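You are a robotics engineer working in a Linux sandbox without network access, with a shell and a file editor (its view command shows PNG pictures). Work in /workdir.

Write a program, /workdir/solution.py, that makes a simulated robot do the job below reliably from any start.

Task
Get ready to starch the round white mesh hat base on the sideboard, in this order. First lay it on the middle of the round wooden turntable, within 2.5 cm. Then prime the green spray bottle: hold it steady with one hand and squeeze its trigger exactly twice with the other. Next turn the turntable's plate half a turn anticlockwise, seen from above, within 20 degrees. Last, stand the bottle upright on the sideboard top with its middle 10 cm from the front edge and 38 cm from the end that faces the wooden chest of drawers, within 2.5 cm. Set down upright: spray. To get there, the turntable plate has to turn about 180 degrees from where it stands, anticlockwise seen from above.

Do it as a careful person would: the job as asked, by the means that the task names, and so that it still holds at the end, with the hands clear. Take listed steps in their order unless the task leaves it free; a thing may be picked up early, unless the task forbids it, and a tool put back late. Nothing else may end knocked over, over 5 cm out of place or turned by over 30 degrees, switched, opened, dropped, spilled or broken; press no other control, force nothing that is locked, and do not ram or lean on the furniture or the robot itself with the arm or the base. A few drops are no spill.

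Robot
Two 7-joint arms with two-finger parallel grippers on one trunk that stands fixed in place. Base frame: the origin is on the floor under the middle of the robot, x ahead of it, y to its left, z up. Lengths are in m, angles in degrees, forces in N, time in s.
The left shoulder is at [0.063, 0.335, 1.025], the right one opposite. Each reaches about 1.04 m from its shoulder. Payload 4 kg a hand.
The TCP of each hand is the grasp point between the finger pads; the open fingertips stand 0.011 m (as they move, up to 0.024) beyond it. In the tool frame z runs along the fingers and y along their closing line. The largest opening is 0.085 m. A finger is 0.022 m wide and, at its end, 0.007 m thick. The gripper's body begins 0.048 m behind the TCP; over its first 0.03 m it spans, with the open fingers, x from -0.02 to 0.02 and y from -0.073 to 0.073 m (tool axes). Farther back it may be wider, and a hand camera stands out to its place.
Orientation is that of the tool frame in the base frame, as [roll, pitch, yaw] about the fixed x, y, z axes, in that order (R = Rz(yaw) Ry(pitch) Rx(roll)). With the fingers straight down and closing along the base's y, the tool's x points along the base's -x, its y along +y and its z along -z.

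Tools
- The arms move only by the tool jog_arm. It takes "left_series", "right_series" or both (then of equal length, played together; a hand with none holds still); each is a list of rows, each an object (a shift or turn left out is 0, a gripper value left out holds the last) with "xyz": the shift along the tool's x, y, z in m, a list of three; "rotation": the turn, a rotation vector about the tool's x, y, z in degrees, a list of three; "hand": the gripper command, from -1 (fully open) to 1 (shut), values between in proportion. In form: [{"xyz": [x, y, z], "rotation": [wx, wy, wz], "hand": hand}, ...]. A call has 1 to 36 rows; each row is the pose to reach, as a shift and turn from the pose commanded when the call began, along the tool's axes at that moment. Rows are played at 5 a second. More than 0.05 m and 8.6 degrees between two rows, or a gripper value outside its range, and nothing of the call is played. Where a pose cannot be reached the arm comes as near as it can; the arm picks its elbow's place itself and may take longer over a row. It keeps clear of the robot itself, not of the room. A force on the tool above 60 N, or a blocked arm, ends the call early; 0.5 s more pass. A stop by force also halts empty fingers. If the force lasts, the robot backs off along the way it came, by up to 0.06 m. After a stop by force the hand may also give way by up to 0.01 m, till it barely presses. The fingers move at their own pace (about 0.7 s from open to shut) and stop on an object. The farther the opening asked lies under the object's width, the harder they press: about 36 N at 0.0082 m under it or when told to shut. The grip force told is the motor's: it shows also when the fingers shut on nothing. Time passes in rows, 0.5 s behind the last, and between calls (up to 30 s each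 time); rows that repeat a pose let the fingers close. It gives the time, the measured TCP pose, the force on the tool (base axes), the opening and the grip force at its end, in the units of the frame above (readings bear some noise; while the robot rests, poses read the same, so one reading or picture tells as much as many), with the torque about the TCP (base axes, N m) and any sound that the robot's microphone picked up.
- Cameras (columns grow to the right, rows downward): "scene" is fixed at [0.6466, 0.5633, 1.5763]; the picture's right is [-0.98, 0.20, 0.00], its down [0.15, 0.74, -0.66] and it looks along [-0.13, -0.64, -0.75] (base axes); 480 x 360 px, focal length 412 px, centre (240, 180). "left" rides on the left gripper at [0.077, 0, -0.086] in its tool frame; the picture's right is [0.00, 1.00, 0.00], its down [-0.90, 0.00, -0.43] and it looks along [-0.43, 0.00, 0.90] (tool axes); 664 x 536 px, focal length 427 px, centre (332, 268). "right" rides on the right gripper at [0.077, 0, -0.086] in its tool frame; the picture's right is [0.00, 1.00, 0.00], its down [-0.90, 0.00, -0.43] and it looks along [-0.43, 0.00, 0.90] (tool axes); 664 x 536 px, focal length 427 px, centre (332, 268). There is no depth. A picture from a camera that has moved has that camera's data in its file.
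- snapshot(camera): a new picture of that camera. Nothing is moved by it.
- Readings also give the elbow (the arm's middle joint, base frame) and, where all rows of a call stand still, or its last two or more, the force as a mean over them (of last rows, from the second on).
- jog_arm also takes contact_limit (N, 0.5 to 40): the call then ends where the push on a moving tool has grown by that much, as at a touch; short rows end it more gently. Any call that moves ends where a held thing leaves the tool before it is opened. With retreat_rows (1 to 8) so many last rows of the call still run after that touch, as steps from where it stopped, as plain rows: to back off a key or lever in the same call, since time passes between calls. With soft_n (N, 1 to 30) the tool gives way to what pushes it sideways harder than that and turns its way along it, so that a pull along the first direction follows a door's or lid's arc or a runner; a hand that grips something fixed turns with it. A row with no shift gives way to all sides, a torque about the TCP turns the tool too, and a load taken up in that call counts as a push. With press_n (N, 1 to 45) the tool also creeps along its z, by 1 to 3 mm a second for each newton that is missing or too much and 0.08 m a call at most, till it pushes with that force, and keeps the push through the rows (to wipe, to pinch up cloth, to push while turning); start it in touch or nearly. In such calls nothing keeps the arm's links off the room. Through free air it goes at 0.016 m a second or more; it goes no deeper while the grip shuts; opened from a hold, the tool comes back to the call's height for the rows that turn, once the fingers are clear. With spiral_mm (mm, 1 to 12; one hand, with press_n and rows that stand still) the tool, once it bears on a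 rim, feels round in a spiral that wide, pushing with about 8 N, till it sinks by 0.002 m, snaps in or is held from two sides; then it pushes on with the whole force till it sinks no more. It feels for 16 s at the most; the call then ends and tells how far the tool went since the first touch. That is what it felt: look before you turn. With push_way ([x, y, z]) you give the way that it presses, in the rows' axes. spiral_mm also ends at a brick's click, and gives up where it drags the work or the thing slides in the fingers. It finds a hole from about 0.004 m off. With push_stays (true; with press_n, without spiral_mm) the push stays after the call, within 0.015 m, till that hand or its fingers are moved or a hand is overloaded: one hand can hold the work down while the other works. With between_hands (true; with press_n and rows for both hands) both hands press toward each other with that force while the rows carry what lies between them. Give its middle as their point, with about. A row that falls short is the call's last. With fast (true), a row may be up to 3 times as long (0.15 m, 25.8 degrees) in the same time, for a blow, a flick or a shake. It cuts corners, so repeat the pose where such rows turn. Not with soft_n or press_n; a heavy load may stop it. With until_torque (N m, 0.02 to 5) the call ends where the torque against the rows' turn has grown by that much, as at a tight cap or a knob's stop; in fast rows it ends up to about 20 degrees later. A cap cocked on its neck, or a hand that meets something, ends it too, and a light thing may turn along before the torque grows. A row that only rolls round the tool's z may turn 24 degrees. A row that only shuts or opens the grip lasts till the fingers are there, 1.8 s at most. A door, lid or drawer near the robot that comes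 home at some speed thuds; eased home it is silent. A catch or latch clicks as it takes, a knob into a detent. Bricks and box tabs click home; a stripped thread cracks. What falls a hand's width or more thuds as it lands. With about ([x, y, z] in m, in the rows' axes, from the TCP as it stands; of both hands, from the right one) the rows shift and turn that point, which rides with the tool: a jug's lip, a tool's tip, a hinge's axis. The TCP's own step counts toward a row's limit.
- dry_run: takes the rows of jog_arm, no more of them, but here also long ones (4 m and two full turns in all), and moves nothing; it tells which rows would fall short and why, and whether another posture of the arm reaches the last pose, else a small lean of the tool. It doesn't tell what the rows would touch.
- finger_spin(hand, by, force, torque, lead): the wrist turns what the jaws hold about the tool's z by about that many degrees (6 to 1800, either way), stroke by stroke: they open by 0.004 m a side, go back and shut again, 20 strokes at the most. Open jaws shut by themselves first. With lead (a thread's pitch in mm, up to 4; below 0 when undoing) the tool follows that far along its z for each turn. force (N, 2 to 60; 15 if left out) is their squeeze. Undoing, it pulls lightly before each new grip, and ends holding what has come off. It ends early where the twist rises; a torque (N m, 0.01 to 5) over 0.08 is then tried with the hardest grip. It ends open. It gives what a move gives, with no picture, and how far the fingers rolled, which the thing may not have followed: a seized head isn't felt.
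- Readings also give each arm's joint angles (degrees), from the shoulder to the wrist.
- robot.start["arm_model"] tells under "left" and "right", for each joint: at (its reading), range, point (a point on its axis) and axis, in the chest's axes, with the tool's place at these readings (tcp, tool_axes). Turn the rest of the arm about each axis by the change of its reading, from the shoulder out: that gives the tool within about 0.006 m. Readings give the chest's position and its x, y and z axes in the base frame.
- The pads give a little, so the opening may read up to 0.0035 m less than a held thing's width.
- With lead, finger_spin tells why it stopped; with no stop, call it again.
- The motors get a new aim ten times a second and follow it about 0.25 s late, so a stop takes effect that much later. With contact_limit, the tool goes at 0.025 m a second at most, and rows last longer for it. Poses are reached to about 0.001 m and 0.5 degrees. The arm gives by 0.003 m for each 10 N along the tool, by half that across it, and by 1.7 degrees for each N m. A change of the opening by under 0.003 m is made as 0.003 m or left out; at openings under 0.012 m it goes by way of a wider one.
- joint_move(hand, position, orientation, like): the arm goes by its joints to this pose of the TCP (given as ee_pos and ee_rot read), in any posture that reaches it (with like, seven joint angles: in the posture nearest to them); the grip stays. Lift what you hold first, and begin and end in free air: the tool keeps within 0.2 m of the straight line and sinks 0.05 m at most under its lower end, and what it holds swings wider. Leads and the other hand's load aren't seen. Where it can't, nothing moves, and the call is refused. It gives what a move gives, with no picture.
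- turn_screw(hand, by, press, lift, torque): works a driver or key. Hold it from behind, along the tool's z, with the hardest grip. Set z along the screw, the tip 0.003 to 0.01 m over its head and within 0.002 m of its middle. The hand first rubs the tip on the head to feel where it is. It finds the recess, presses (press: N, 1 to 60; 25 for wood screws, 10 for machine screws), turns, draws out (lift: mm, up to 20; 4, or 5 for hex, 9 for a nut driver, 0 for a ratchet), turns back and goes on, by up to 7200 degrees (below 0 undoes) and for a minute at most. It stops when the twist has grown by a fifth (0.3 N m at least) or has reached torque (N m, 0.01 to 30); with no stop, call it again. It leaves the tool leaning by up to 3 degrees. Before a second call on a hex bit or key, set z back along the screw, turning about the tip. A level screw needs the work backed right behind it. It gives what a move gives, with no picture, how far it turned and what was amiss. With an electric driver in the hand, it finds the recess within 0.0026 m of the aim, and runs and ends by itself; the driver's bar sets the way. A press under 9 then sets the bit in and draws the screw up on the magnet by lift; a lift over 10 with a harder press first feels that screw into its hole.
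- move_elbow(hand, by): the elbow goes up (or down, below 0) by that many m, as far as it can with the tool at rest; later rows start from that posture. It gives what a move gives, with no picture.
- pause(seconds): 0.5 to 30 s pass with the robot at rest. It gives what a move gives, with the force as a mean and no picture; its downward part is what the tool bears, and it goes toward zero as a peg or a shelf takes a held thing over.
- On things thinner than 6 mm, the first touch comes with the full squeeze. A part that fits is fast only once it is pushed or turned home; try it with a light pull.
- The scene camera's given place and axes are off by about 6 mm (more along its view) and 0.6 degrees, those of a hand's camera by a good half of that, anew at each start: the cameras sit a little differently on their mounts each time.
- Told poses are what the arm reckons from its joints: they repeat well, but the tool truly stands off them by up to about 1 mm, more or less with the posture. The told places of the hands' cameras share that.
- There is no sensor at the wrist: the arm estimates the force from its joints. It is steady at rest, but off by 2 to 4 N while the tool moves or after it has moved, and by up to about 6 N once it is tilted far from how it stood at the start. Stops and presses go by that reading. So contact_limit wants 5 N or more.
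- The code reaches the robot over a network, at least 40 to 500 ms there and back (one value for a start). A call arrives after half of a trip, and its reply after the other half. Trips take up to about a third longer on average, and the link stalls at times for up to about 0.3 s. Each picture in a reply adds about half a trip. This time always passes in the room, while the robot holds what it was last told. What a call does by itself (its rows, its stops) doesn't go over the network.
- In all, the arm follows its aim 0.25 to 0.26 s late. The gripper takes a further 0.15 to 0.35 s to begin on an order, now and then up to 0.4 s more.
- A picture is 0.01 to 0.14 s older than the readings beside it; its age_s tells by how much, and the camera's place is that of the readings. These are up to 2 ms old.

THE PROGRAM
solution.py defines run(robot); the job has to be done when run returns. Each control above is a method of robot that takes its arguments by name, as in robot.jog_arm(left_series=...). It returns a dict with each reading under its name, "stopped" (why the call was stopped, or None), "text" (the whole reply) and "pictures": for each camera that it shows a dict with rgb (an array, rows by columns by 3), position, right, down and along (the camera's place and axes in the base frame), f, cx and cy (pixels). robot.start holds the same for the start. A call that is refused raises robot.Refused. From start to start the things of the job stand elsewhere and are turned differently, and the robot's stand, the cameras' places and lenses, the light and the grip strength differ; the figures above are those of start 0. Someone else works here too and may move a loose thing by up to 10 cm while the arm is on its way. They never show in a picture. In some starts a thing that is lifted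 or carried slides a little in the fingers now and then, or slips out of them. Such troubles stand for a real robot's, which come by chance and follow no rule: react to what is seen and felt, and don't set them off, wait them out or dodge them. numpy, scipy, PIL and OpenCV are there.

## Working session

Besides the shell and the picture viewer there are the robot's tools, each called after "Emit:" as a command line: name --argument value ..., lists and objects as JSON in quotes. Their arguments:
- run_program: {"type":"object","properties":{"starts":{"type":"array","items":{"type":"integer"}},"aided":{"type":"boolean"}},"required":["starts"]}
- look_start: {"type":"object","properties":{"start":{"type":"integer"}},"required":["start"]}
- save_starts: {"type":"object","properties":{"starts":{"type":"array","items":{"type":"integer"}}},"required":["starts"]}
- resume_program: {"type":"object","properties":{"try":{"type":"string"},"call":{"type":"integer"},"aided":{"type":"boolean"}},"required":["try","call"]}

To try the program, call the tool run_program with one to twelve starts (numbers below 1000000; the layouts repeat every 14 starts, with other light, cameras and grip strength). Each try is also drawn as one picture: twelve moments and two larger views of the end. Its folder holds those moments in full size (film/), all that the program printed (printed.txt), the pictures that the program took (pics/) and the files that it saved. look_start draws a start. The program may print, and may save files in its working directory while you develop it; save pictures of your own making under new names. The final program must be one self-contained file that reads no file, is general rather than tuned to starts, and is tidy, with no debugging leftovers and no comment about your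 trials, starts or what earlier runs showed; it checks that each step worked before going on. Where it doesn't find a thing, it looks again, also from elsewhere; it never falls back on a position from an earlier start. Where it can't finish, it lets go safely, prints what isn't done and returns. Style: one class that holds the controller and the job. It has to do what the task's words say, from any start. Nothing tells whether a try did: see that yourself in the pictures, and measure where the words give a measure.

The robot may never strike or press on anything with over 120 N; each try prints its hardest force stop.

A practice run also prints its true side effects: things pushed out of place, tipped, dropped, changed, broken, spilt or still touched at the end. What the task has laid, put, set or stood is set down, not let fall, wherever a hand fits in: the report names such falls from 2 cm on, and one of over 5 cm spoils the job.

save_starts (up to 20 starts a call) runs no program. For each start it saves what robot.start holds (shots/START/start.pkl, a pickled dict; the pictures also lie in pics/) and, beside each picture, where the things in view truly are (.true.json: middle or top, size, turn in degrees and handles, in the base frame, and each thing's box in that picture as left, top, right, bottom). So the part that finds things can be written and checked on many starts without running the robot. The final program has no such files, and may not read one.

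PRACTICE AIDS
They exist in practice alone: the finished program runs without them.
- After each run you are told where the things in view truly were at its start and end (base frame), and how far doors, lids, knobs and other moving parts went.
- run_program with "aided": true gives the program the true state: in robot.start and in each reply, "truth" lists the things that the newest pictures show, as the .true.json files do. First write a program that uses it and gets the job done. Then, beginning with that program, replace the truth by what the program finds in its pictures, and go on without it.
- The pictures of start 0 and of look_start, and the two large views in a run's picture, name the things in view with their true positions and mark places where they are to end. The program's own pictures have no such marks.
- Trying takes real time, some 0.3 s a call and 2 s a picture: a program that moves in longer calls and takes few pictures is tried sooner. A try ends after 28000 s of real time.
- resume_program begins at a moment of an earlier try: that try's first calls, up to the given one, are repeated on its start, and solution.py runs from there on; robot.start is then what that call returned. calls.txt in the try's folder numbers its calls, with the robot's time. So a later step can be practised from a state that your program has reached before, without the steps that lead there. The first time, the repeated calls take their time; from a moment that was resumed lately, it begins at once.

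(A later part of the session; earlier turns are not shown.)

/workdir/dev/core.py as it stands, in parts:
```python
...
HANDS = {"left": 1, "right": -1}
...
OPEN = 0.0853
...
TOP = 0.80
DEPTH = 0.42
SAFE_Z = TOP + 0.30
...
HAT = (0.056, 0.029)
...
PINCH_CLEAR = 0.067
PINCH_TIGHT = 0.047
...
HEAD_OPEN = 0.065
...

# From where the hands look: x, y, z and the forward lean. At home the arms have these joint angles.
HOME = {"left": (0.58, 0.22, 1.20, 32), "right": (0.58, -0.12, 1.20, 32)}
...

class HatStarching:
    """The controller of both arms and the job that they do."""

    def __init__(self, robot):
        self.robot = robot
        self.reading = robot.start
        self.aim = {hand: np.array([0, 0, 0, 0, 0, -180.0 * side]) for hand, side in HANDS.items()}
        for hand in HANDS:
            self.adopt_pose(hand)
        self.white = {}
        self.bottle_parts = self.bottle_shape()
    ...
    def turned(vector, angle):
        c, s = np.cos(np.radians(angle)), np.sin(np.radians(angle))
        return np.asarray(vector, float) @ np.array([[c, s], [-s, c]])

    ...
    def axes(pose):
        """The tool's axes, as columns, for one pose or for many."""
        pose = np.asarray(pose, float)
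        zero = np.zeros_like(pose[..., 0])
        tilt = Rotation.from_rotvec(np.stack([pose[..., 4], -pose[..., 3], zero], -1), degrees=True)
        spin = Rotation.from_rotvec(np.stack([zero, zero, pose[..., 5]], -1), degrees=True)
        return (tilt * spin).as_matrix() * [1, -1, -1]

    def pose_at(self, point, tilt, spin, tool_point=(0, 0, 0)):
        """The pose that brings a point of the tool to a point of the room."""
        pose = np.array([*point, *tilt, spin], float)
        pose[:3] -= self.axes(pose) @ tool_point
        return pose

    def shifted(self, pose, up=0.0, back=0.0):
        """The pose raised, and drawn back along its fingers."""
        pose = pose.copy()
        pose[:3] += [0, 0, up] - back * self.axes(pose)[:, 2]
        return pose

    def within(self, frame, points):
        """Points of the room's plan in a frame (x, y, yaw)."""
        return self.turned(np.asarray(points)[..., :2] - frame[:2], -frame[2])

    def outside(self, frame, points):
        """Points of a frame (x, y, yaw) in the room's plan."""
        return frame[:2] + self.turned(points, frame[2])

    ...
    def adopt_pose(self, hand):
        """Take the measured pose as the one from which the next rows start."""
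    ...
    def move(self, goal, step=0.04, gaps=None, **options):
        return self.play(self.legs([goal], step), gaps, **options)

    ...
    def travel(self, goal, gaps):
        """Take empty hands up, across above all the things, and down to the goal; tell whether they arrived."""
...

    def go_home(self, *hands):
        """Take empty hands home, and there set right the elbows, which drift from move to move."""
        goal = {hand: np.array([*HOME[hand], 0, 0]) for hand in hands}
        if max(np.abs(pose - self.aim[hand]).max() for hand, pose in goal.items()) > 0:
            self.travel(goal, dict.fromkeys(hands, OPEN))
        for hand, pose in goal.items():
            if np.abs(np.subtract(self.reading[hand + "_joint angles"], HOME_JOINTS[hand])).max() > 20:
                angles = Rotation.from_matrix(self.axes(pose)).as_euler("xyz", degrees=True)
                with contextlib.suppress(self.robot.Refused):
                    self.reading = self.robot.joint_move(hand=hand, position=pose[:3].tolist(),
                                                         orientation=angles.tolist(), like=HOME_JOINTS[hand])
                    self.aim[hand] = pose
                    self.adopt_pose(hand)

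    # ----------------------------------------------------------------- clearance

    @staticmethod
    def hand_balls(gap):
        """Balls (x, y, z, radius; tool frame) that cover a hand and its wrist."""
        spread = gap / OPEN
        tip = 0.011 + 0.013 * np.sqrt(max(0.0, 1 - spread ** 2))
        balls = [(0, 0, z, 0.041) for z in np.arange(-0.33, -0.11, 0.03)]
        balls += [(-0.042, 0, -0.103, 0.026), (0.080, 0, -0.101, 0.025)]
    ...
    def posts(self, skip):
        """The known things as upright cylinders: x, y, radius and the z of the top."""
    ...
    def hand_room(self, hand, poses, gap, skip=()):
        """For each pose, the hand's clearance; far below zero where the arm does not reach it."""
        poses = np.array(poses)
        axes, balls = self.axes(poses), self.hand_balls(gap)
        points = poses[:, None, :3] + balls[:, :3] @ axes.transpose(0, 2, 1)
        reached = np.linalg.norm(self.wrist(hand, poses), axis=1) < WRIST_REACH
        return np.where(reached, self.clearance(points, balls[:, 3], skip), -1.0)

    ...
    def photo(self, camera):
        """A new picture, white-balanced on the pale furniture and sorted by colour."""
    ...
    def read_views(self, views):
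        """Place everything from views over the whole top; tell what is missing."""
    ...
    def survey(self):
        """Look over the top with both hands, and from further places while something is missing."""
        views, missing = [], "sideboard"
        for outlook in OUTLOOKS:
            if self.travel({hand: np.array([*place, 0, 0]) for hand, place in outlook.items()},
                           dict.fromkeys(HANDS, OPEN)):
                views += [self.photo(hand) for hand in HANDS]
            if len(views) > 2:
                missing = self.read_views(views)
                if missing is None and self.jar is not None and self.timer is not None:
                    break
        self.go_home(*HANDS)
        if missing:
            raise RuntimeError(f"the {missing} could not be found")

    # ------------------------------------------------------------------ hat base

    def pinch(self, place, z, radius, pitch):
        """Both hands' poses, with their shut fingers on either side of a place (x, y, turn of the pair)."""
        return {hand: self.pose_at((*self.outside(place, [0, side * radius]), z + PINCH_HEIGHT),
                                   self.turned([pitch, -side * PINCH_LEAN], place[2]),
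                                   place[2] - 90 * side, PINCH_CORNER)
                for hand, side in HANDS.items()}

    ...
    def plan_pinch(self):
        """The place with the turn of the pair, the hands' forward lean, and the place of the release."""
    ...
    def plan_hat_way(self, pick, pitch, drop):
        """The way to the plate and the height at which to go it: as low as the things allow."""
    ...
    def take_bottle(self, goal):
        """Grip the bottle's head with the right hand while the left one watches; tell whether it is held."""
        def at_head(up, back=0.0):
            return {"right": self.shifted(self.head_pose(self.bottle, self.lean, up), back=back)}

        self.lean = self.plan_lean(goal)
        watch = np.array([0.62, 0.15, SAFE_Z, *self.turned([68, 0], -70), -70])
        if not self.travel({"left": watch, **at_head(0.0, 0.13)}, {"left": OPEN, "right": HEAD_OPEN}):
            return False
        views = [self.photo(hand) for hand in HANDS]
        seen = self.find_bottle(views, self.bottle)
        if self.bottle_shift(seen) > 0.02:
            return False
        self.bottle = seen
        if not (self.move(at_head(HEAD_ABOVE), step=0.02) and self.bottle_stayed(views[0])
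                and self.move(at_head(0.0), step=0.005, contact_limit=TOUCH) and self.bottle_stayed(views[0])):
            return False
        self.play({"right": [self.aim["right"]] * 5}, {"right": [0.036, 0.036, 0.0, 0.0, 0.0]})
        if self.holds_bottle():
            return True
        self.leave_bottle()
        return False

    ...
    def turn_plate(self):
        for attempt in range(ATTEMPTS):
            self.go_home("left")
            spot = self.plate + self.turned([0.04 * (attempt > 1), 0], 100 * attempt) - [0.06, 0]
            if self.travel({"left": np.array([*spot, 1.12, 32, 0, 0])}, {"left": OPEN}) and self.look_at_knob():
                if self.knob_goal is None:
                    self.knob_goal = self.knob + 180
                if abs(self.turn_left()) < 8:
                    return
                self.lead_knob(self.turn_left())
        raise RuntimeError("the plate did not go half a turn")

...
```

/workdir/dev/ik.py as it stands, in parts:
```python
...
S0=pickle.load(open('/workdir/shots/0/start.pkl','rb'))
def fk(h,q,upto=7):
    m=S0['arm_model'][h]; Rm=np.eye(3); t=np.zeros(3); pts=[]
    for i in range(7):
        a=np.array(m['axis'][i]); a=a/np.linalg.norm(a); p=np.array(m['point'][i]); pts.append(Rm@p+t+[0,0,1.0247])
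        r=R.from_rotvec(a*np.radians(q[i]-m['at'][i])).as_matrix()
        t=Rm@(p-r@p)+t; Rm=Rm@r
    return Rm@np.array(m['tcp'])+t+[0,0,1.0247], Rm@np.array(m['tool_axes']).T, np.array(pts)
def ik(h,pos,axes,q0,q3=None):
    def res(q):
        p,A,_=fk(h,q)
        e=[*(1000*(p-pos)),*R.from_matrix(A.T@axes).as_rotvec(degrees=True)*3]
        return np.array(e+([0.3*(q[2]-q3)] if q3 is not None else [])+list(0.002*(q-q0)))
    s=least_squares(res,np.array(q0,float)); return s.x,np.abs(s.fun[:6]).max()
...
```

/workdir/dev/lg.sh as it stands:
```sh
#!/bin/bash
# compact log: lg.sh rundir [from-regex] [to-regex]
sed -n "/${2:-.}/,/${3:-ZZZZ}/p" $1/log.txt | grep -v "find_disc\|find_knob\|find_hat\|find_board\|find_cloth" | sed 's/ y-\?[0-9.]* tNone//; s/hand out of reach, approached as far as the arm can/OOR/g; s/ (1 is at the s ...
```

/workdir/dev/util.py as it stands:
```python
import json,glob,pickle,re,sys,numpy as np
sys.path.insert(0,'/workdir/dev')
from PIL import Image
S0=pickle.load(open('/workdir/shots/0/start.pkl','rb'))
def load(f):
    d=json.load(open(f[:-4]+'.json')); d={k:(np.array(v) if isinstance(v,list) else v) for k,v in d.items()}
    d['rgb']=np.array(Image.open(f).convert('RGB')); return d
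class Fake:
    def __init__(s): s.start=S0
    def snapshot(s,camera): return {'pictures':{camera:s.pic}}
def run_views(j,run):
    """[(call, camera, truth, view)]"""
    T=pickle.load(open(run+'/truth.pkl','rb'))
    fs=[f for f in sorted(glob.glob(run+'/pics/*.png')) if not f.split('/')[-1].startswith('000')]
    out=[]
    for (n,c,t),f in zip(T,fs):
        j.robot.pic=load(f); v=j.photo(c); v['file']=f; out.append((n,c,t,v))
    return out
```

```bash
cd /workdir; grep -h "play" runs/016_start{2,10,11,12}/log.txt | grep -E "l \[[^q]*q\[[^]]*, -?(16[6-9]|17[0-9])\]" | cut -c1-200; echo; W=200 dev/lg.sh runs/016_start2 plan_priming prime_bottle; W=200 dev/lg.sh runs/016_start2 turn_plate
```

```text
[70 130s] play -> True l [0.5532, 0.0102, 0.9622] F[2.9, -2.2, -0.2] g0.0851/0 q[-30, 66, -52, 111, -90, 38, 171]
[72 132s] play -> True l [0.5669, -0.0445, 0.9622] F[3.2, -1.8, -0.3] g0.0851/0 q[-22, 68, -52, 107, -98, 36, 175]
[73 134s] play -> True l [0.578, -0.0882, 0.9622] F[3.9, -3.1, -0.1] g0.0851/0 q[-14, 66, -48, 103, -104, 38, 175]
[74 137s] play -> True l [0.5832, -0.0849, 0.9615] F[2.8, 1.3, -1.6] g0.0525/42 q[-15, 66, -48, 103, -103, 38, 175]
[75 140s] play -> True l [0.5772, -0.0883, 0.9625] F[4.5, -2.6, 1.8] g0.0851/0 q[-14, 66, -48, 103, -103, 38, 175]
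[76 142s] play -> True l [0.5832, -0.085, 0.9613] F[2.7, 1.2, -0.9] g0.0525/43 q[-15, 66, -48, 102, -102, 38, 174]
[77 145s] play -> True l [0.5774, -0.0883, 0.9621] F[4.7, -1.8, -0.5] g0.0851/0 q[-14, 66, -48, 103, -104, 38, 176]
[78 147s] play -> True l [0.557, -0.0109, 0.9697] F[3.0, -2.6, 0.6] g0.0851/0 q[-25, 63, -48, 110, -96, 42, 172]
[52 92s] play -> True l [0.5455, 0.052, 0.9621] F[-2.2, 0.0, -4.4] g0.0851/0 q[-22, 55, -27, 115, -96, 62, 170]
[54 93s] play -> True l [0.5628, 0.003, 0.9626] F[-3.6, 0.7, -5.3] g0.0851/0 q[-15, 56, -29, 112, -101, 59, 170]
[55 95s] play -> True l [0.5757, -0.0392, 0.9628] F[-0.5, -0.1, -4.5] g0.0851/0 q[-11, 57, -31, 108, -106, 55, 171]
[56 98s] play -> True l [0.5803, -0.0367, 0.9617] F[-8.2, 3.0, -3.8] g0.0524/27 q[-11, 58, -30, 107, -104, 55, 170]
[57 101s] play -> True l [0.5758, -0.0392, 0.9628] F[-3.6, -2.0, -4.7] g0.0851/0 q[-11, 57, -31, 108, -106, 55, 170]
[58 103s] play -> True l [0.58, -0.0365, 0.962] F[-8.4, 3.3, -4.4] g0.0524/27 q[-11, 58, -30, 107, -105, 56, 170]
[59 105s] play -> True l [0.5756, -0.0398, 0.9625] F[-2.0, -0.3, -3.4] g0.0851/0 q[-11, 58, -30, 108, -106, 56, 171]
[60 107s] play -> True l [0.5531, 0.0374, 0.9691] F[-2.9, -1.1, -3.6] g0.0851/0 q[-20, 54, -28, 114, -97, 61, 169]
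[50 85s] play -> True l [0.591, -0.0462, 0.9615] F[1.5, -2.5, -0.5] g0.0853/0 q[-22, 69, -54, 104, -97, 34, 173]
[52 86s] play -> True l [0.6074, -0.0973, 0.9615] F[1.4, -4.0, -0.4] g0.0853/0 q[-15, 70, -54, 98, -101, 32, 174]
[53 89s] play -> True l [0.6192, -0.14, 0.9613] F[1.6, -1.2, -1.0] g0.0853/0 q[-8, 70, -51, 93, -104, 33, 173]
[54 90s] play -> True l [0.6261, -0.136, 0.9609] F[1.5, -1.2, -0.4] g0.0516/32 q[-8, 70, -51, 92, -103, 33, 172]
[55 93s] play -> True l [0.6194, -0.1398, 0.9616] F[2.6, -2.9, -0.6] g0.0853/0 q[-8, 70, -51, 93, -106, 33, 174]
[56 95s] play -> True l [0.626, -0.1359, 0.9608] F[0.6, -0.4, -0.5] g0.0513/25 q[-8, 70, -50, 92, -104, 33, 172]
[57 97s] play -> True l [0.6192, -0.1403, 0.9614] F[3.1, -0.9, -0.1] g0.0853/0 q[-8, 69, -50, 93, -106, 33, 174]
[58 99s] play -> True l [0.5973, -0.0634, 0.9686] F[2.4, -4.7, -2.1] g0.0853/0 q[-18, 66, -50, 102, -101, 36, 172]
[71 131s] play -> True l [0.78, 0.144, 1.0993] F[0.0, 0.3, 1.0] g0.0451/0 q[25, 49, 31, 29, -19, 81, -166]
[33 56s] play -> True l [0.5598, 0.1197, 1.2197] F[0.2, -2.8, -1.1] g0.0853/0 q[108, 32, 111, 95, 146, -45, -175] r [0.5593, -0.2401, 1.2207] F[0.4, 0.4, 2.0] g0.0853/0 q[58, -8, 33, 103, 37, 40, -43]

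[38 63s] plan_priming -> [0.59, -0.086, 16.0] 
[38 63s] plan_lean -> 38 
[39 72s] play -> True l [0.6203, 0.1506, 1.1011] F[2.5, -2.5, -0.4] g0.0851/0 q[-41, 39, -49, 92, -51, 48, 106] r [0.7431, -0.1503, 1.1167] F[-1.0, 0.1, 2.3] g0.0651/0 q[16, 31, -10, 64, 26, 53, -35]
      pic call 40 left B[0.653, 0.19, 0.848] y31.0 t0 S[0.815, -0.156, 0.912] y0.0 t0 P[0.65, 0.19, 0.834] [-0.0, -0.0]
      pic call 41 right B[0.653, 0.19, 0.848] y31.0 t0 S[0.815, -0.156, 0.912] y0.0 t0 P[0.65, 0.19, 0.834] [-0.0, -0.0]
[41 72s] find_bottle -> [0.823, -0.154, -1.074] (0.7339 0.5713)
[42 75s] play -> True r [0.8229, -0.1538, 1.0601] F[-0.6, 0.8, 3.1] g0.0651/0 q[13, 44, -10, 52, 25, 51, -29]
      pic call 43 left B[0.653, 0.19, 0.848] y31.0 t0 S[0.815, -0.156, 0.912] y0.0 t0 P[0.65, 0.19, 0.834] [-0.0, -0.0]
[43 75s] bottle_stayed -> True 
[44 78s] play -> True r [0.8227, -0.1535, 1.0138] F[-0.4, 1.9, 3.1] g0.0651/0 q[14, 45, -8, 58, 26, 44, -32]
      pic call 45 left B[0.653, 0.19, 0.848] y31.0 t0 S[0.815, -0.156, 0.912] y0.0 t0 P[0.65, 0.19, 0.834] [-0.0, -0.0]
[45 78s] bottle_stayed -> True 
[46 81s] play -> True r [0.8229, -0.154, 1.0146] F[-0.2, 1.5, 3.1] g0.0241/44 q[14, 45, -8, 58, 26, 44, -32]
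[46 81s] take_bottle -> True 
[46 81s] plan_bottle_way -> arr(34, 3) 
[47 82s] play -> True r [0.8231, -0.1536, 1.024] F[0.2, -0.1, -4.3] g0.0241/44 q[14, 44, -9, 56, 25, 45, -31]
[49 90s] play -> True r [0.5896, -0.086, 1.0245] F[2.6, -0.3, -3.6] g0.0241/44 q[19, 18, -13, 103, 30, 25, -37]
      !! call 50 jog_arm stopped in row 6 (right hand): the force on the tool changed by as much as was asked; the commanded pose now lies on the row's line, as far along as the tool got {'stopped in 
[50 92s] play -> False r [0.59, -0.0859, 1.0199] F[1.0, 0.1, 0.5] g0.0241/43 q[19, 18, -12, 103, 30, 25, -37]
[50 92s] set_bottle_down -> False 
[50 92s] carry_bottle -> False 
[51 94s] play -> True r [0.59, -0.0859, 1.0199] F[1.1, -0.2, 1.9] g0.0314/0 q[19, 18, -12, 103, 30, 25, -37]
[52 96s] play -> True r [0.59, -0.0859, 1.0199] F[1.1, -0.1, 1.8] g0.0655/0 q[19, 18, -12, 103, 30, 25, -37]
[53 98s] play -> True r [0.5893, -0.0858, 1.0654] F[0.7, 0.8, 1.6] g0.0655/0 q[16, 16, -16, 98, 25, 32, -31]
[54 99s] play -> True l [0.6202, 0.1506, 1.101] F[3.7, -1.6, -0.1] g0.0851/0 q[-41, 39, -49, 93, -51, 48, 107] r [0.5892, -0.0861, 1.1005] F[0.1, 0.9, 0.9] g0.0655/0 q[15, 14, -18, 93, 21, 38, -27]
[55 104s] play -> True l [0.5592, 0.1204, 1.2213] F[2.0, -1.5, -2.7] g0.0851/0 q[20, 3, -21, 93, 45, 48, -60] r [0.5593, -0.2404, 1.2199] F[1.0, 0.8, 2.1] g0.0851/0 q[8, -6, -10, 102, 24, 36, -32]
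      pic call 56 left B[0.653, 0.19, 0.848] y31.0 t0 S[0.584, -0.088, 0.912] y16.0 t0 P[0.65, 0.19, 0.834] [-0.0, -0.0]
      pic call 57 right B[0.653, 0.19, 0.848] y31.0 t0 S[0.584, -0.088, 0.912] y16.0 t0 P[0.65, 0.19, 0.834] [-0.0, -0.0]
[58 108s] play -> True l [0.5801, 0.2207, 1.2015] F[0.4, -1.6, -1.1] g0.0851/0 q[5, 8, -14, 78, 13, 63, -21] r [0.5796, -0.1193, 1.2005] F[0.6, 0.3, 0.8] g0.0851/0 q[18, 15, -17, 70, 23, 69, -37]
      pic call 59 left B[0.653, 0.19, 0.848] y31.0 t0 S[0.584, -0.088, 0.912] y16.0 t0 P[0.65, 0.19, 0.834] [-0.0, -0.0]
      pic call 60 right B[0.653, 0.19, 0.848] y31.0 t0 S[0.584, -0.088, 0.912] y16.0 t0 P[0.65, 0.19, 0.834] [-0.0, -0.0]
[60 108s] find_bottle -> [0.593, -0.084, 16.982] (0.06957 0.4188 0.4099 0.697)
[60 108s] read_views -> None board=[0.48, 0.349, 0.0] plate=[0.649, 0.19] knob=-178.7 hat=[0.652, 0.19, 0.834] bottle=[0.593, -0.084, 16.982] jar=[0.785, 0.002] timer=[0.572, -0.199] cloth_edge=-0.645
[60 108s] go_home -> None 
[60 108s] plan_priming -> [0.593, -0.084, 16.982] 
[60 108s] plan_lean -> 38 
[61 117s] play -> True l [0.6202, 0.1513, 1.1014] F[2.0, -2.4, -0.6] g0.0851/0 q[-37, 36, -41, 93, -57, 52, 111] r [0.5164, -0.1069, 1.1159] F[1.1, 0.9, 2.0] g0.0651/0 q[13, 3, -20, 103, 18, 39, -26]
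      pic call 62 left B[0.653, 0.19, 0.848] y31.0 t0 S[0.584, -0.088, 0.912] y16.0 t0 P[0.65, 0.19, 0.834] [-0.0, -0.0]
      pic call 63 right B[0.653, 0.19, 0.848] y31.0 t0 S[0.584, -0.088, 0.912] y16.0 t0 P[0.65, 0.19, 0.834] [-0.0, -0.0]
[63 117s] find_bottle -> [0.592, -0.083, 14.195] (0.7266 0.5965)
[64 120s] play -> True r [0.5918, -0.0825, 1.0594] F[0.7, 0.3, 2.1] g0.0651/0 q[18, 16, -16, 98, 29, 32, -37]
      pic call 65 left B[0.653, 0.19, 0.848] y31.0 t0 S[0.584, -0.088, 0.912] y16.0 t0 P[0.65, 0.19, 0.834] [-0.0, -0.0]
[65 120s] bottle_stayed -> True 
[66 123s] play -> True r [0.5922, -0.0834, 1.0141] F[1.5, 0.8, 2.8] g0.0651/0 q[22, 19, -11, 103, 34, 25, -44]
      pic call 67 left B[0.653, 0.19, 0.848] y31.0 t0 S[0.584, -0.088, 0.912] y16.0 t0 P[0.65, 0.19, 0.834] [-0.0, -0.0]
[67 123s] bottle_stayed -> True 
[68 126s] play -> True r [0.5922, -0.0835, 1.0142] F[1.4, 0.8, 2.6] g0.0241/44 q[22, 19, -11, 103, 34, 25, -44]
[68 126s] take_bottle -> True 
[69 129s] play -> True l [0.5431, 0.0487, 1.0424] F[2.7, -1.6, -0.6] g0.0851/0 q[-37, 54, -54, 113, -84, 42, 155]
[70 130s] play -> True l [0.5532, 0.0102, 0.9622] F[2.9, -2.2, -0.2] g0.0851/0 q[-30, 66, -52, 111, -90, 38, 171]
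      pic call 71 left B[0.653, 0.19, 0.848] y31.0 t0 S[0.584, -0.086, 0.912] y14.0 t0 P[0.65, 0.19, 0.834] [-0.0, -0.0]
[71 130s] find_bottle -> [0.591, -0.085, 12.812] (0.7959)
[72 132s] play -> True l [0.5669, -0.0445, 0.9622] F[3.2, -1.8, -0.3] g0.0851/0 q[-22, 68, -52, 107, -98, 36, 175]
[73 134s] play -> True l [0.578, -0.0882, 0.9622] F[3.9, -3.1, -0.1] g0.0851/0 q[-14, 66, -48, 103, -104, 38, 175]
[73 134s] reach_trigger -> [0.591, -0.085, 14.195] 
      !! call 74 jog_arm None {'heard': 'click'}
[74 137s] play -> True l [0.5832, -0.0849, 0.9615] F[2.8, 1.3, -1.6] g0.0525/42 q[-15, 66, -48, 103, -103, 38, 175]
[75 140s] play -> True l [0.5772, -0.0883, 0.9625] F[4.5, -2.6, 1.8] g0.0851/0 q[-14, 66, -48, 103, -103, 38, 175]
[75 140s] squeeze -> True 
      !! call 76 jog_arm None {'heard': 'click'}
[76 142s] play -> True l [0.5832, -0.085, 0.9613] F[2.7, 1.2, -0.9] g0.0525/43 q[-15, 66, -48, 102, -102, 38, 174]
[77 145s] play -> True l [0.5774, -0.0883, 0.9621] F[4.7, -1.8, -0.5] g0.0851/0 q[-14, 66, -48, 103, -104, 38, 176]
[77 145s] squeeze -> True 
[78 147s] play -> True l [0.557, -0.0109, 0.9697] F[3.0, -2.6, 0.6] g0.0851/0 q[-25, 63, -48, 110, -96, 42, 172]
[78 147s] prime_bottle -> None 
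[95 190s] turn_plate -> None 
[95 190s] plan_bottle_way -> arr(10, 3) 
[96 192s] play -> True r [0.5921, -0.0841, 1.0243] F[-1.4, 0.2, -4.6] g0.0241/44 q[21, 18, -12, 102, 33, 26, -42]
[97 194s] play -> True r [0.5845, -0.0319, 1.0262] F[0.3, -1.6, 4.0] g0.0241/44 q[40, 24, -2, 93, 42, 41, -69]
      !! call 98 jog_arm stopped in row 5 (right hand): the force on the tool changed by as much as was asked; the commanded pose now lies on the row's line, as far along as the tool got {'stopped in 
[98 196s] play -> False r [0.5847, -0.0318, 1.0262] F[-0.1, -1.1, 0.4] g0.0241/43 q[40, 24, -2, 93, 42, 41, -69]
[98 196s] set_bottle_down -> False 
[98 196s] carry_bottle -> False 
[99 198s] play -> True r [0.5846, -0.0314, 1.0261] F[0.8, -0.7, 1.4] g0.0314/0 q[40, 23, -2, 94, 42, 40, -69]
[100 200s] play -> True r [0.5846, -0.0314, 1.0261] F[0.8, -0.8, 1.3] g0.0644/0 q[40, 23, -2, 93, 42, 40, -69]
[101 201s] play -> True r [0.5847, -0.0313, 1.0715] F[-0.3, -0.2, 0.3] g0.0644/0 q[39, 21, -4, 88, 37, 47, -63]
[102 202s] play -> True l [0.5897, 0.1917, 1.1212] F[0.0, -1.5, -2.1] g0.0851/0 q[21, 11, 0, 89, 14, 50, -27] r [0.585, -0.0317, 1.0998] F[0.0, 0.8, 1.6] g0.0644/0 q[38, 20, -5, 84, 35, 51, -59]
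[103 206s] play -> True l [0.5599, 0.12, 1.2205] F[0.5, -1.0, -4.2] g0.0851/0 q[36, 3, -4, 94, 43, 48, -59] r [0.5608, -0.2414, 1.2182] F[0.3, 2.0, 1.4] g0.0851/0 q[23, -6, 4, 102, 26, 36, -33]
      pic call 104 left B[0.647, 0.19, 0.848] y-148.0 t0 S[0.577, -0.034, 0.912] y0.0 t0 P[0.65, 0.19, 0.834] [-0.0, 180.5]
      pic call 105 right B[0.647, 0.19, 0.848] y-148.0 t0 S[0.577, -0.034, 0.912] y0.0 t0 P[0.65, 0.19, 0.834] [-0.0, 180.5]
[106 209s] play -> True l [0.5796, 0.2205, 1.2017] F[0.5, -0.8, -2.0] g0.0851/0 q[20, 8, 4, 78, 9, 63, -18] r [0.5807, -0.1202, 1.1989] F[0.8, -0.1, 1.0] g0.0851/0 q[29, 14, -2, 71, 17, 68, -33]
      pic call 107 left B[0.647, 0.19, 0.848] y-148.0 t0 S[0.577, -0.034, 0.912] y0.0 t0 P[0.65, 0.19, 0.834] [-0.0, 180.5]
      pic call 108 right B[0.647, 0.19, 0.848] y-148.0 t0 S[0.577, -0.034, 0.912] y0.0 t0 P[0.65, 0.19, 0.834] [-0.0, 180.5]
[108 209s] find_bottle -> [0.585, -0.034, 1.02] (0.4089 0.2725 0.7876 0.64)
[108 209s] read_views -> None board=[0.48, 0.349, 0.0] plate=[0.65, 0.191] knob=-0.7752 hat=[0.646, 0.19, 0.834] bottle=[0.585, -0.034, 1.02] jar=[0.785, 0.002] timer=[0.572, -0.199] cloth_edge=-0.645
[108 209s] go_home -> None 
[108 209s] stand_bottle -> None 
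```

```bash
cd /workdir; W=210 dev/lg.sh runs/016_start13 plan_pinch carry_hat | head -50; cat > /tmp/a.py <<'E'
import sys; sys.path.insert(0,'/workdir/dev')
from ik import *
from core import *
class F: start=S0
j=HatStarching(F())
pose=np.array([0.62, 0.15, SAFE_Z, *j.turned([68, 0], -70), -70])
for q3 in (-23,0,10,20):
    q,e=ik('left',pose[:3],j.axes(pose),[-26,32,-23,93,-67,61,116],q3); print(np.round(q),e,np.round(fk('left',q)[2][[3,5]],2).tolist())
E
python3 /tmp/a.py
```

```text
[8 18s] plan_pinch -> ([0.642, -0.057, -20.0] 12 [0.748, 0.141, 0.0]) 
[10 27s] play -> True l [0.6684, 0.0275, 0.9224] F[-1.1, -2.9, 1.5] g0.0000/21 q[0, 54, -37, 59, 5, 60, 88] r [0.6089, -0.1366, 0.9223] F[-0.1, 0.8, -0.8] g0.0000/20 q[-2, 31, -20, 98, -7, 28, 62]
      pic call 11 left B[0.643, -0.056, 0.814] y-89.0 t0 S[0.731, -0.163, 0.912] y0.0 t0 P[0.75, 0.14, 0.834] [-0.0, 0.0]
      pic call 12 right B[0.643, -0.056, 0.814] y-89.0 t0 S[0.731, -0.163, 0.912] y0.0 t0 P[0.75, 0.14, 0.834] [-0.0, 0.0]
[12 27s] look_at_hat -> 0.003162 
[13 29s] play -> True l [0.6706, 0.0277, 0.8928] F[-1.5, -2.3, 0.1] g0.0000/20 q[0, 56, -36, 61, 5, 56, 89] r [0.6119, -0.136, 0.8922] F[0.6, 2.0, 0.7] g0.0000/20 q[-2, 34, -20, 100, -7, 24, 63]
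[14 32s] play -> True l [0.6707, 0.0275, 0.8545] F[-1.4, -2.0, 1.4] g0.0000/20 q[0, 59, -36, 63, 6, 52, 90] r [0.612, -0.136, 0.8548] F[0.3, 1.3, -0.5] g0.0000/20 q[-2, 38, -20, 102, -6, 18, 63]
      pic call 15 left B[0.71, -0.068, 0.814] y-92.0 t0 S[0.731, -0.163, 0.912] y0.0 t0 P[0.75, 0.14, 0.834] [-0.0, 0.0]
      pic call 16 right B[0.71, -0.068, 0.814] y-92.0 t0 S[0.731, -0.163, 0.912] y0.0 t0 P[0.75, 0.14, 0.834] [-0.0, 0.0]
[16 32s] look_at_hat -> inf 
[16 32s] reach_hat -> False 
[17 36s] play -> True l [0.6704, 0.0275, 1.0992] F[-2.9, -0.9, -0.2] g0.0000/20 q[6, 50, -36, 31, 4, 89, 83] r [0.6119, -0.1365, 1.1008] F[0.6, 0.9, 0.2] g0.0000/20 q[-2, 22, -21, 77, -6, 58, 56]
[19 44s] play -> True l [0.5599, 0.1198, 1.2208] F[-0.2, 0.6, 1.7] g0.0848/0 q[30, 3, -10, 93, 43, 48, -59] r [0.5601, -0.2403, 1.2193] F[-2.6, 1.1, 1.0] g0.0852/0 q[5, -6, -13, 102, 22, 35, -31]
      pic call 20 left B[0.71, -0.068, 0.814] y-92.0 t0 S[0.731, -0.163, 0.912] y0.0 t0 P[0.75, 0.14, 0.834] [-0.0, 0.0]
      pic call 21 right B[0.71, -0.068, 0.814] y-92.0 t0 S[0.731, -0.163, 0.912] y0.0 t0 P[0.75, 0.14, 0.834] [-0.0, 0.0]
[22 47s] play -> True l [0.5799, 0.2202, 1.2005] F[0.8, -1.3, 0.1] g0.0848/0 q[15, 8, -2, 78, 10, 63, -19] r [0.5796, -0.12, 1.2002] F[-2.4, 1.0, -0.4] g0.0852/0 q[16, 15, -20, 71, 24, 69, -38]
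      pic call 23 left B[0.71, -0.068, 0.814] y-92.0 t0 S[0.731, -0.163, 0.912] y0.0 t0 P[0.75, 0.14, 0.834] [-0.0, 0.0]
      pic call 24 right B[0.71, -0.068, 0.814] y-92.0 t0 S[0.731, -0.163, 0.912] y0.0 t0 P[0.75, 0.14, 0.834] [-0.0, 0.0]
[24 47s] find_bottle -> [0.739, -0.165, 1.844] (0.8151 0.6731 0.1832 0.6644)
[24 47s] read_views -> None board=[0.577, 0.301, 0.0] plate=[0.748, 0.141] knob=-178.3 hat=[0.71, -0.067, 0.8] bottle=[0.739, -0.165, 1.844] jar=[0.888, -0.037] timer=[0.666, -0.253] cloth_edge=-0.655
[24 47s] go_home -> None 
[24 47s] plan_pinch -> ([0.71, -0.067, -30.0] 23 [0.748, 0.141, 0.0]) 
[26 60s] play -> True l [0.7456, 0.013, 0.9212] F[-1.8, -1.6, 0.3] g0.0000/20 q[3, 62, -31, 44, -3, 62, 106] r [0.6592, -0.1386, 0.9213] F[-0.2, 1.4, -0.3] g0.0000/20 q[7, 33, -17, 99, 33, 17, 12]
      pic call 27 left B[0.71, -0.068, 0.814] y-92.0 t0 S[0.731, -0.163, 0.912] y0.0 t0 P[0.75, 0.14, 0.834] [-0.0, 0.0]
      pic call 28 right B[0.71, -0.068, 0.814] y-92.0 t0 S[0.731, -0.163, 0.912] y0.0 t0 P[0.75, 0.14, 0.834] [-0.0, 0.0]
[28 60s] look_at_hat -> 0.003233 
[29 63s] play -> True l [0.7488, 0.0131, 0.8914] F[-0.1, -2.5, -0.5] g0.0000/20 q[3, 64, -31, 45, -2, 59, 107] r [0.6629, -0.1381, 0.8916] F[-1.1, 1.0, 0.6] g0.0000/20 q[10, 35, -12, 100, 35, 13, 10]
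[30 65s] play -> True l [0.7491, 0.0122, 0.8526] F[-1.1, 0.3, 1.2] g0.0000/20 q[3, 66, -32, 47, -2, 55, 109] r [0.6626, -0.1381, 0.8533] F[-0.6, 1.5, 0.8] g0.0000/20 q[14, 39, -5, 102, 36, 6, 7]
      pic call 31 left B[0.71, -0.068, 0.814] y-92.0 t0 S[0.731, -0.163, 0.912] y0.0 t0 P[0.75, 0.14, 0.834] [-0.0, 0.0]
      pic call 32 right B[0.71, -0.068, 0.814] y-92.0 t0 S[0.731, -0.163, 0.912] y0.0 t0 P[0.75, 0.14, 0.834] [-0.0, 0.0]
[32 65s] look_at_hat -> 0.001027 
[33 69s] play -> True l [0.7495, 0.0134, 0.8314] F[-0.8, -0.4, 1.5] g0.0000/20 q[2, 68, -32, 48, -2, 53, 110] r [0.6636, -0.1372, 0.8314] F[-0.4, 1.8, 0.2] g0.0000/20 q[17, 41, -2, 103, 36, 2, 6]
      pic call 34 left B[0.71, -0.068, 0.814] y-92.0 t0 S[0.731, -0.163, 0.912] y0.0 t0 P[0.75, 0.14, 0.834] [-0.0, 0.1]
      pic call 35 right B[0.71, -0.068, 0.814] y-92.0 t0 S[0.731, -0.163, 0.912] y0.0 t0 P[0.75, 0.14, 0.834] [-0.0, 0.1]
[35 69s] look_at_hat -> 0.0007627 
[36 71s] play -> True l [0.7496, 0.0136, 0.8314] F[-0.9, 0.0, 1.0] g0.0000/20 q[2, 68, -32, 48, -2, 53, 110] r [0.6632, -0.1376, 0.8314] F[0.1, 2.4, -0.4] g0.0000/20 q[17, 41, -1, 103, 36, 2, 6]
[36 71s] reach_hat -> True 
[36 71s] plan_hat_way -> (arr(21, 3) 0.846) 
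[37 74s] play -> True l [0.7429, 0.0025, 0.8309] F[1.7, 4.4, -1.3] g0.0000/20 q[3, 67, -31, 50, -2, 50, 108] r [0.6718, -0.1253, 0.8313] F[-3.3, -4.7, 0.3] g0.0000/20 q[17, 42, -2, 100, 36, 5, 6]
      pic call 38 left B[0.712, -0.065, 0.815] y-92.0 t0 S[0.731, -0.163, 0.912] y0.0 t0 P[0.75, 0.14, 0.834] [-0.0, 0.0]
      pic call 39 right B[0.712, -0.065, 0.815] y-92.0 t1 S[0.731, -0.163, 0.912] y0.0 t0 P[0.75, 0.14, 0.834] [-0.0, 0.0]
[39 74s] mesh_area -> 253919 
[40 77s] play -> True l [0.7392, -0.0031, 0.8775] F[-0.5, 1.2, -0.4] g0.0000/20 q[4, 63, -31, 48, -2, 55, 106] r [0.6722, -0.121, 0.8764] F[-1.6, -0.1, -0.1] g0.0000/20 q[13, 38, -10, 98, 35, 12, 9]
      pic call 41 left B[0.711, -0.065, 0.862] y-92.0 t1 S[0.731, -0.163, 0.912] y0.0 t0 P[0.75, 0.14, 0.834] [-0.0, 0.0]
      pic call 42 right B[0.711, -0.065, 0.862] y-92.0 t0 S[0.731, -0.163, 0.912] y0.0 t0 P[0.75, 0.14, 0.834] [-0.0, 0.0]
[42 77s] mesh_area -> 255693 
[43 83s] play -> True l [0.7399, 0.209, 0.8781] F[0.8, 0.3, -1.1] g0.0000/20 q[-15, 50, -28, 78, -7, 32, 96] r [0.741, 0.074, 0.878] F[1.2, -1.6, -0.3] g0.0000/19 q[10, 61, -39, 60, 34, 37, 45]
[44 85s] play -> True l [0.7396, 0.2088, 0.8663] F[-1.3, -0.3, 2.5] g0.0000/20 q[-16, 51, -28, 78, -7, 31, 97] r [0.7408, 0.0744, 0.8669] F[1.1, -0.5, 0.7] g0.0000/20 q[10, 61, -39, 60, 34, 35, 45]
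[45 87s] play -> True l [0.7403, 0.2284, 0.8671] F[-1.4, -1.8, 1.4] g0.0000/20 q[-18, 51, -29, 78, -7, 32, 98] r [0.7406, 0.055, 0.8673] F[0.9, 1.5, -0.7] g0.0000/20 q[8, 60, -39, 63, 34, 34, 46]
[46 89s] play -> True l [0.7392, 0.2285, 0.9454] F[-2.2, -2.1, 0.3] g0.0000/20 q[-18, 45, -29, 73, -7, 42, 95] r [0.7406, 0.0547, 0.9456] F[-0.4, 0.8, -2.2] g0.0000/20 q[8, 56, -42, 57, 31, 44, 49]
[-26.  32. -23.  93. -67.  61. 116.] 4.796257809877386e-07 [[0.26, 0.43, 1.38], [0.52, 0.42, 1.22]]
[-11.  30.  -0.  94. -76.  71. 120.] 1.9515859221836115e-05 [[0.26, 0.38, 1.39], [0.52, 0.42, 1.22]]
[ -4.  30.  10.  94. -79.  75. 121.] 2.68515884790435e-05 [[0.27, 0.35, 1.39], [0.52, 0.42, 1.22]]
[  2.  30.  20.  95. -82.  80. 121.] 3.435794348967422e-05 [[0.27, 0.33, 1.39], [0.52, 0.42, 1.22]]
```

View /workdir/runs/016_start13/film.png

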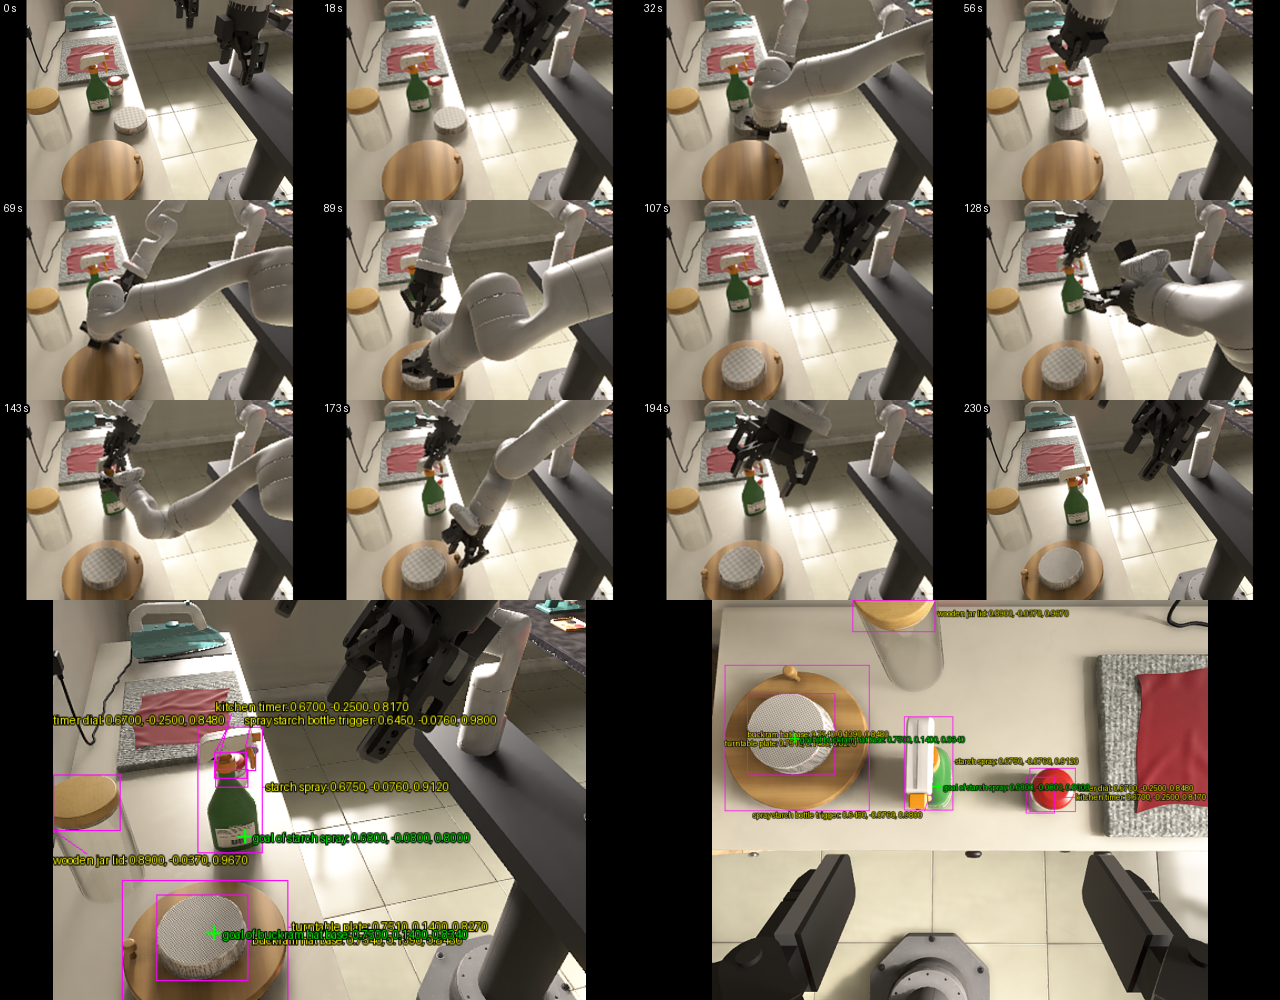

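```bash
cd /workdir; cat > dev/ed.py <<'E'
p='/workdir/dev/core.py'; s=open(p).read()
def rep(a,b,n=1):
    global s
    assert s.count(a)==n,(s.count(a),a)
    s=s.replace(a,b); open(p,'w').write(s)
def between(a,b,new):
    global s
    i=s.index(a); k=s.index(b,i); s=s[:i]+new+s[k:]; open(p,'w').write(s)
E
cp dev/core.py dev/v2.py; python3 - <<'E'
import sys; sys.path.insert(0,'/workdir/dev')
from ed import *
between("# From where the hands look","\n\nclass HatStarching",'''# Poses from which the hands look, some with the joint angles that the arm is to have there.
HOME = {"left": (0.58, 0.22, 1.20, 32, 0, 0), "right": (0.58, -0.12, 1.20, 32, 0, 0)}
HOME_JOINTS = {"left": [18, 8, 0, 78, 10, 64, -19], "right": [29, 14, -2, 71, 18, 68, -33]}
WATCH = (0.62, 0.15, SAFE_Z, 23, -64, -70)
WATCH_JOINTS = [-4, 30, 10, 94, -79, 75, 121]
OUTLOOKS = (
    {"left": (0.56, 0.12, 1.22, 52, 0, 0), "right": (0.56, -0.24, 1.22, 52, 0, 0)},
    {"left": (0.60, 0.32, 1.24, 40, 0, 0), "right": (0.60, -0.02, 1.24, 40, 0, 0)},
    {"left": (0.52, 0.02, 1.24, 34, 0, 0), "right": (0.58, -0.34, 1.24, 40, 0, 0)},
)
''')
rep('''        pose = pose.copy()
''','''        pose = np.array(pose, float)
''')
between("    def go_home(self","    # ----------------------------------------------------------------- clearance",'''    def settle(self, hand, pose, joints):
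        """Set the arm's posture right at a pose in free air: the elbow drifts from move to move."""
        if np.abs(np.subtract(self.reading[hand + "_joint angles"], joints)).max() > 15:
            angles = Rotation.from_matrix(self.axes(pose)).as_euler("xyz", degrees=True)
            with contextlib.suppress(self.robot.Refused):
                self.reading = self.robot.joint_move(hand=hand, position=list(pose[:3]),
                                                     orientation=angles.tolist(), like=joints)
                self.aim[hand] = np.array(pose)
                self.adopt_pose(hand)

    def go_home(self, *hands):
        self.travel({hand: HOME[hand] for hand in hands}, dict.fromkeys(hands, OPEN))
        for hand in hands:
            self.settle(hand, HOME[hand], HOME_JOINTS[hand])

''')
between('''        views, missing = [], "sideboard"''','''        self.go_home(*HANDS)
        if missing''','''        self.go_home(*HANDS)
        views = [self.photo(hand) for hand in HANDS]
        for outlook in OUTLOOKS:
            self.travel(outlook, {})
            views += [self.photo(hand) for hand in HANDS]
            missing = self.read_views(views)
            if missing is None and self.jar is not None and self.timer is not None:
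                break
''')
rep('''        watch = np.array([0.62, 0.15, SAFE_Z, *self.turned([68, 0], -70), -70])
        if not self.travel({"left": watch, **at_head(0.0, 0.13)}, {"left": OPEN, "right": HEAD_OPEN}):
            return False
''','''        if not self.travel({"left": WATCH, **at_head(0.0, 0.13)}, {"left": OPEN, "right": HEAD_OPEN}):
            return False
        self.settle("left", WATCH, WATCH_JOINTS)
''')
rep('''{"left": np.array([*spot, 1.12, 32, 0, 0])}''','''{"left": (*spot, 1.12, 32, 0, 0)}''')
E
cat > dev/pert.py <<'E'
import sys; sys.path.insert(0,'/workdir/dev')
from util import *
from core import *
import time
from multiprocessing import Pool
LAY={}
for f in glob.glob('/workdir/runs/*_start1[01]?/survey.pkl'):
    LAY[int(f.split('start')[1][:3])%14]=pickle.load(open(f,'rb'))['T']
def make(k):
    T=LAY[k]; j=HatStarching(Fake()); c=lambda n:np.array(T[n]['centre'][:2])
    j.plate=np.array(T['turntable']['top'][:2]); j.board=np.array([*(j.plate+[-.17,.16]),0]); j.cloth_edge=-.65
    j.knob=180.; j.hat=np.array([*c('buckram hat base'),TOP]); j.bottle=np.array([*(c('starch spray')+[.0095,0]),0]); j.jar=c('wooden jar lid'); j.timer=c('timer dial')
    return j
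def free(j,xy,r,skip):
    P=j.posts(skip); w=j.within(j.board,xy)
    return (np.linalg.norm(P[:,:2]-xy,axis=1)-P[:,2]-r).min()>0.003 and r*0.7<w[0]<DEPTH-r and w[1]>-.65+r
def hat_case(a):
    k,seed=a; rng=np.random.default_rng(seed*100+k); j=make(k)
    while True:
        xy=j.hat[:2]+j.turned([rng.uniform(.04,.10),0],rng.uniform(0,360))
        if free(j,xy,.058,('hat',)): break
    j.hat[:2]=xy
    try: pick,pitch,drop=j.plan_pinch()
    except RuntimeError: return k,np.round(j.within(j.board,xy),3),None
    room=min(j.hand_room(h,[j.shifted(p,u) for u in np.arange(0,.11,.02)],0,('hat',)).min() for h,p in j.pinch(pick,TOP,PINCH_CLEAR,pitch).items())
    way,z=j.plan_hat_way(pick,pitch,drop)
    wr=min(j.hand_room(h,[j.pinch(p,z,PINCH_TIGHT,pitch)[h] for p in way],0,('hat','plate')).min() for h in HANDS)
    return k,np.round(j.within(j.board,xy),3),(round(room*1000),round(wr*1000),int(pick[2]),pitch,round(z-TOP,3))
if __name__=='__main__':
    with Pool() as p: R=p.map(hat_case,[(k,s) for k in range(14) for s in range(12)])
    print(len(R),'fail',sum(r[2] is None for r in R))
    for r in R:
        if r[2] is None or min(r[2][:2])<6 or r[2][4]>.05: print(r)
E
nproc; time python3 dev/pert.py
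```

```text
2
168 fail 6
(1, array([ 0.122, -0.463]), (21, 51, 40, 12, 0.08))
(6, array([ 0.119, -0.329]), (2, 23, 20, 34, 0.046))
(8, array([ 0.084, -0.456]), (22, 33, -40, 23, 0.08))
(9, array([ 0.194, -0.336]), None)
(12, array([ 0.239, -0.356]), (1, 36, 0, 12, 0.046))
(12, array([ 0.235, -0.353]), (-3, 38, 0, 12, 0.046))
(12, array([ 0.263, -0.312]), (-6, 31, -10, 23, 0.046))
(13, array([ 0.105, -0.371]), (3, -2, -20, 23, 0.046))
(13, array([ 0.089, -0.32 ]), None)
(13, array([ 0.041, -0.432]), (27, -1, -20, 12, 0.046))
(13, array([ 0.1  , -0.336]), None)
(13, array([ 0.153, -0.334]), None)
(13, array([ 0.154, -0.341]), None)
(13, array([ 0.088, -0.391]), (21, 4, -30, 12, 0.046))
(13, array([ 0.119, -0.327]), None)
real	0m17.694s
user	0m33.944s
sys	0m0.213s
```

```bash
cd /workdir; cat > /tmp/a.py <<'E'
import sys; sys.path.insert(0,'/workdir/dev')
from pert import *
import core
for k,xy in [(9,(.194,-.336)),(12,(.239,-.356)),(12,(.235,-.353)),(12,(.263,-.312)),(13,(.105,-.371)),(13,(.089,-.32)),(13,(.1,-.336)),(13,(.153,-.334)),(13,(.119,-.327)),(6,(.119,-.329))]:
    j=make(k); j.hat[:2]=j.outside(j.board,xy); out=[]
    for lean in (25,20):
        core.PINCH_LEAN=lean; best=[]
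        for pitch in (-10,0,12,23,34,45):
            for turn in range(-80,81,5):
                r=[j.hand_room(h,[j.shifted(p,u) for u in np.arange(0,.11,.02)],0,('hat',)).min() for h,p in j.pinch(np.array([*j.hat[:2],turn]),TOP,PINCH_CLEAR,pitch).items()]
                best.append((round(1000*min(r)),pitch,turn,[round(1000*x) for x in r]))
        out.append(max(best))
    print(k,xy,out)
E
python3 /tmp/a.py
```

```text
9 (0.194, -0.336) [(-3, 45, 40, [-3, 10]), (4, 45, 45, [4, 4])]
12 (0.239, -0.356) [(10, 45, 35, [10, 17]), (14, 45, 40, [15, 14])]
12 (0.235, -0.353) [(6, 45, 35, [6, 22]), (11, 45, 40, [11, 16])]
12 (0.263, -0.312) [(-4, 23, -15, [-4, 50]), (-1, 34, -35, [-1, 62])]
13 (0.105, -0.371) [(7, 34, -15, [7, 10]), (10, 34, -15, [11, 10])]
13 (0.089, -0.32) [(3, 45, 10, [5, 3]), (5, 45, 10, [5, 10])]
13 (0.1, -0.336) [(-3, 45, 0, [-3, 6]), (0, 45, 5, [3, 0])]
13 (0.153, -0.334) [(-14, 34, -40, [-14, 26]), (-12, 34, -45, [-12, 38])]
13 (0.119, -0.327) [(-15, 34, -50, [-15, 77]), (-11, 45, 10, [-11, -11])]
6 (0.119, -0.329) [(2, 34, 20, [2, 8]), (6, 34, 25, [9, 6])]
```

```bash
cd /workdir; cat dev/core.py > solution.py; cat >> solution.py <<'E'


def run(robot):
    j=HatStarching(robot); j.survey()
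    def st(tag):
        r=j.reading; T={t['name']:t for t in robot.snapshot(camera='left')['truth']}; t=T.get('buckram hat base')
        print(tag,r['left_ee_pos'],r['left_wrist_force'],r['stopped'],t and (t['centre'],t['yaw'],t['tilt'],t['size']))
        return np.array(t['centre'][:2]) if t else None
    H=j.hat[:2].copy()
    for depth,off,d in ((0.001,0.0,(0.0,-0.05)),(0.003,0.0,(0.0,0.05)),(0.002,0.035,(0.04,-0.03)),(0.004,0.035,(-0.04,0.03))):
        d=np.array(d); u=d/np.linalg.norm(d)
        def at(xy,up): return {'left':j.pose_at((*(xy+off*u),TOP+HAT[1]+up),(15,0),0,(-0.011,0,0.024))}
        j.travel(at(H,0.05),{'left':0.0}); st('hover')
        j.move(at(H,0.01)); j.move(at(H,-depth),step=0.003); st('press %s %s'%(depth,off))
        j.move(at(H+d,-depth),step=0.005); st('dragged')
        j.move(at(H+d,0.08),step=0.02); H=st('lifted')
E

```

```text
(no output)
```

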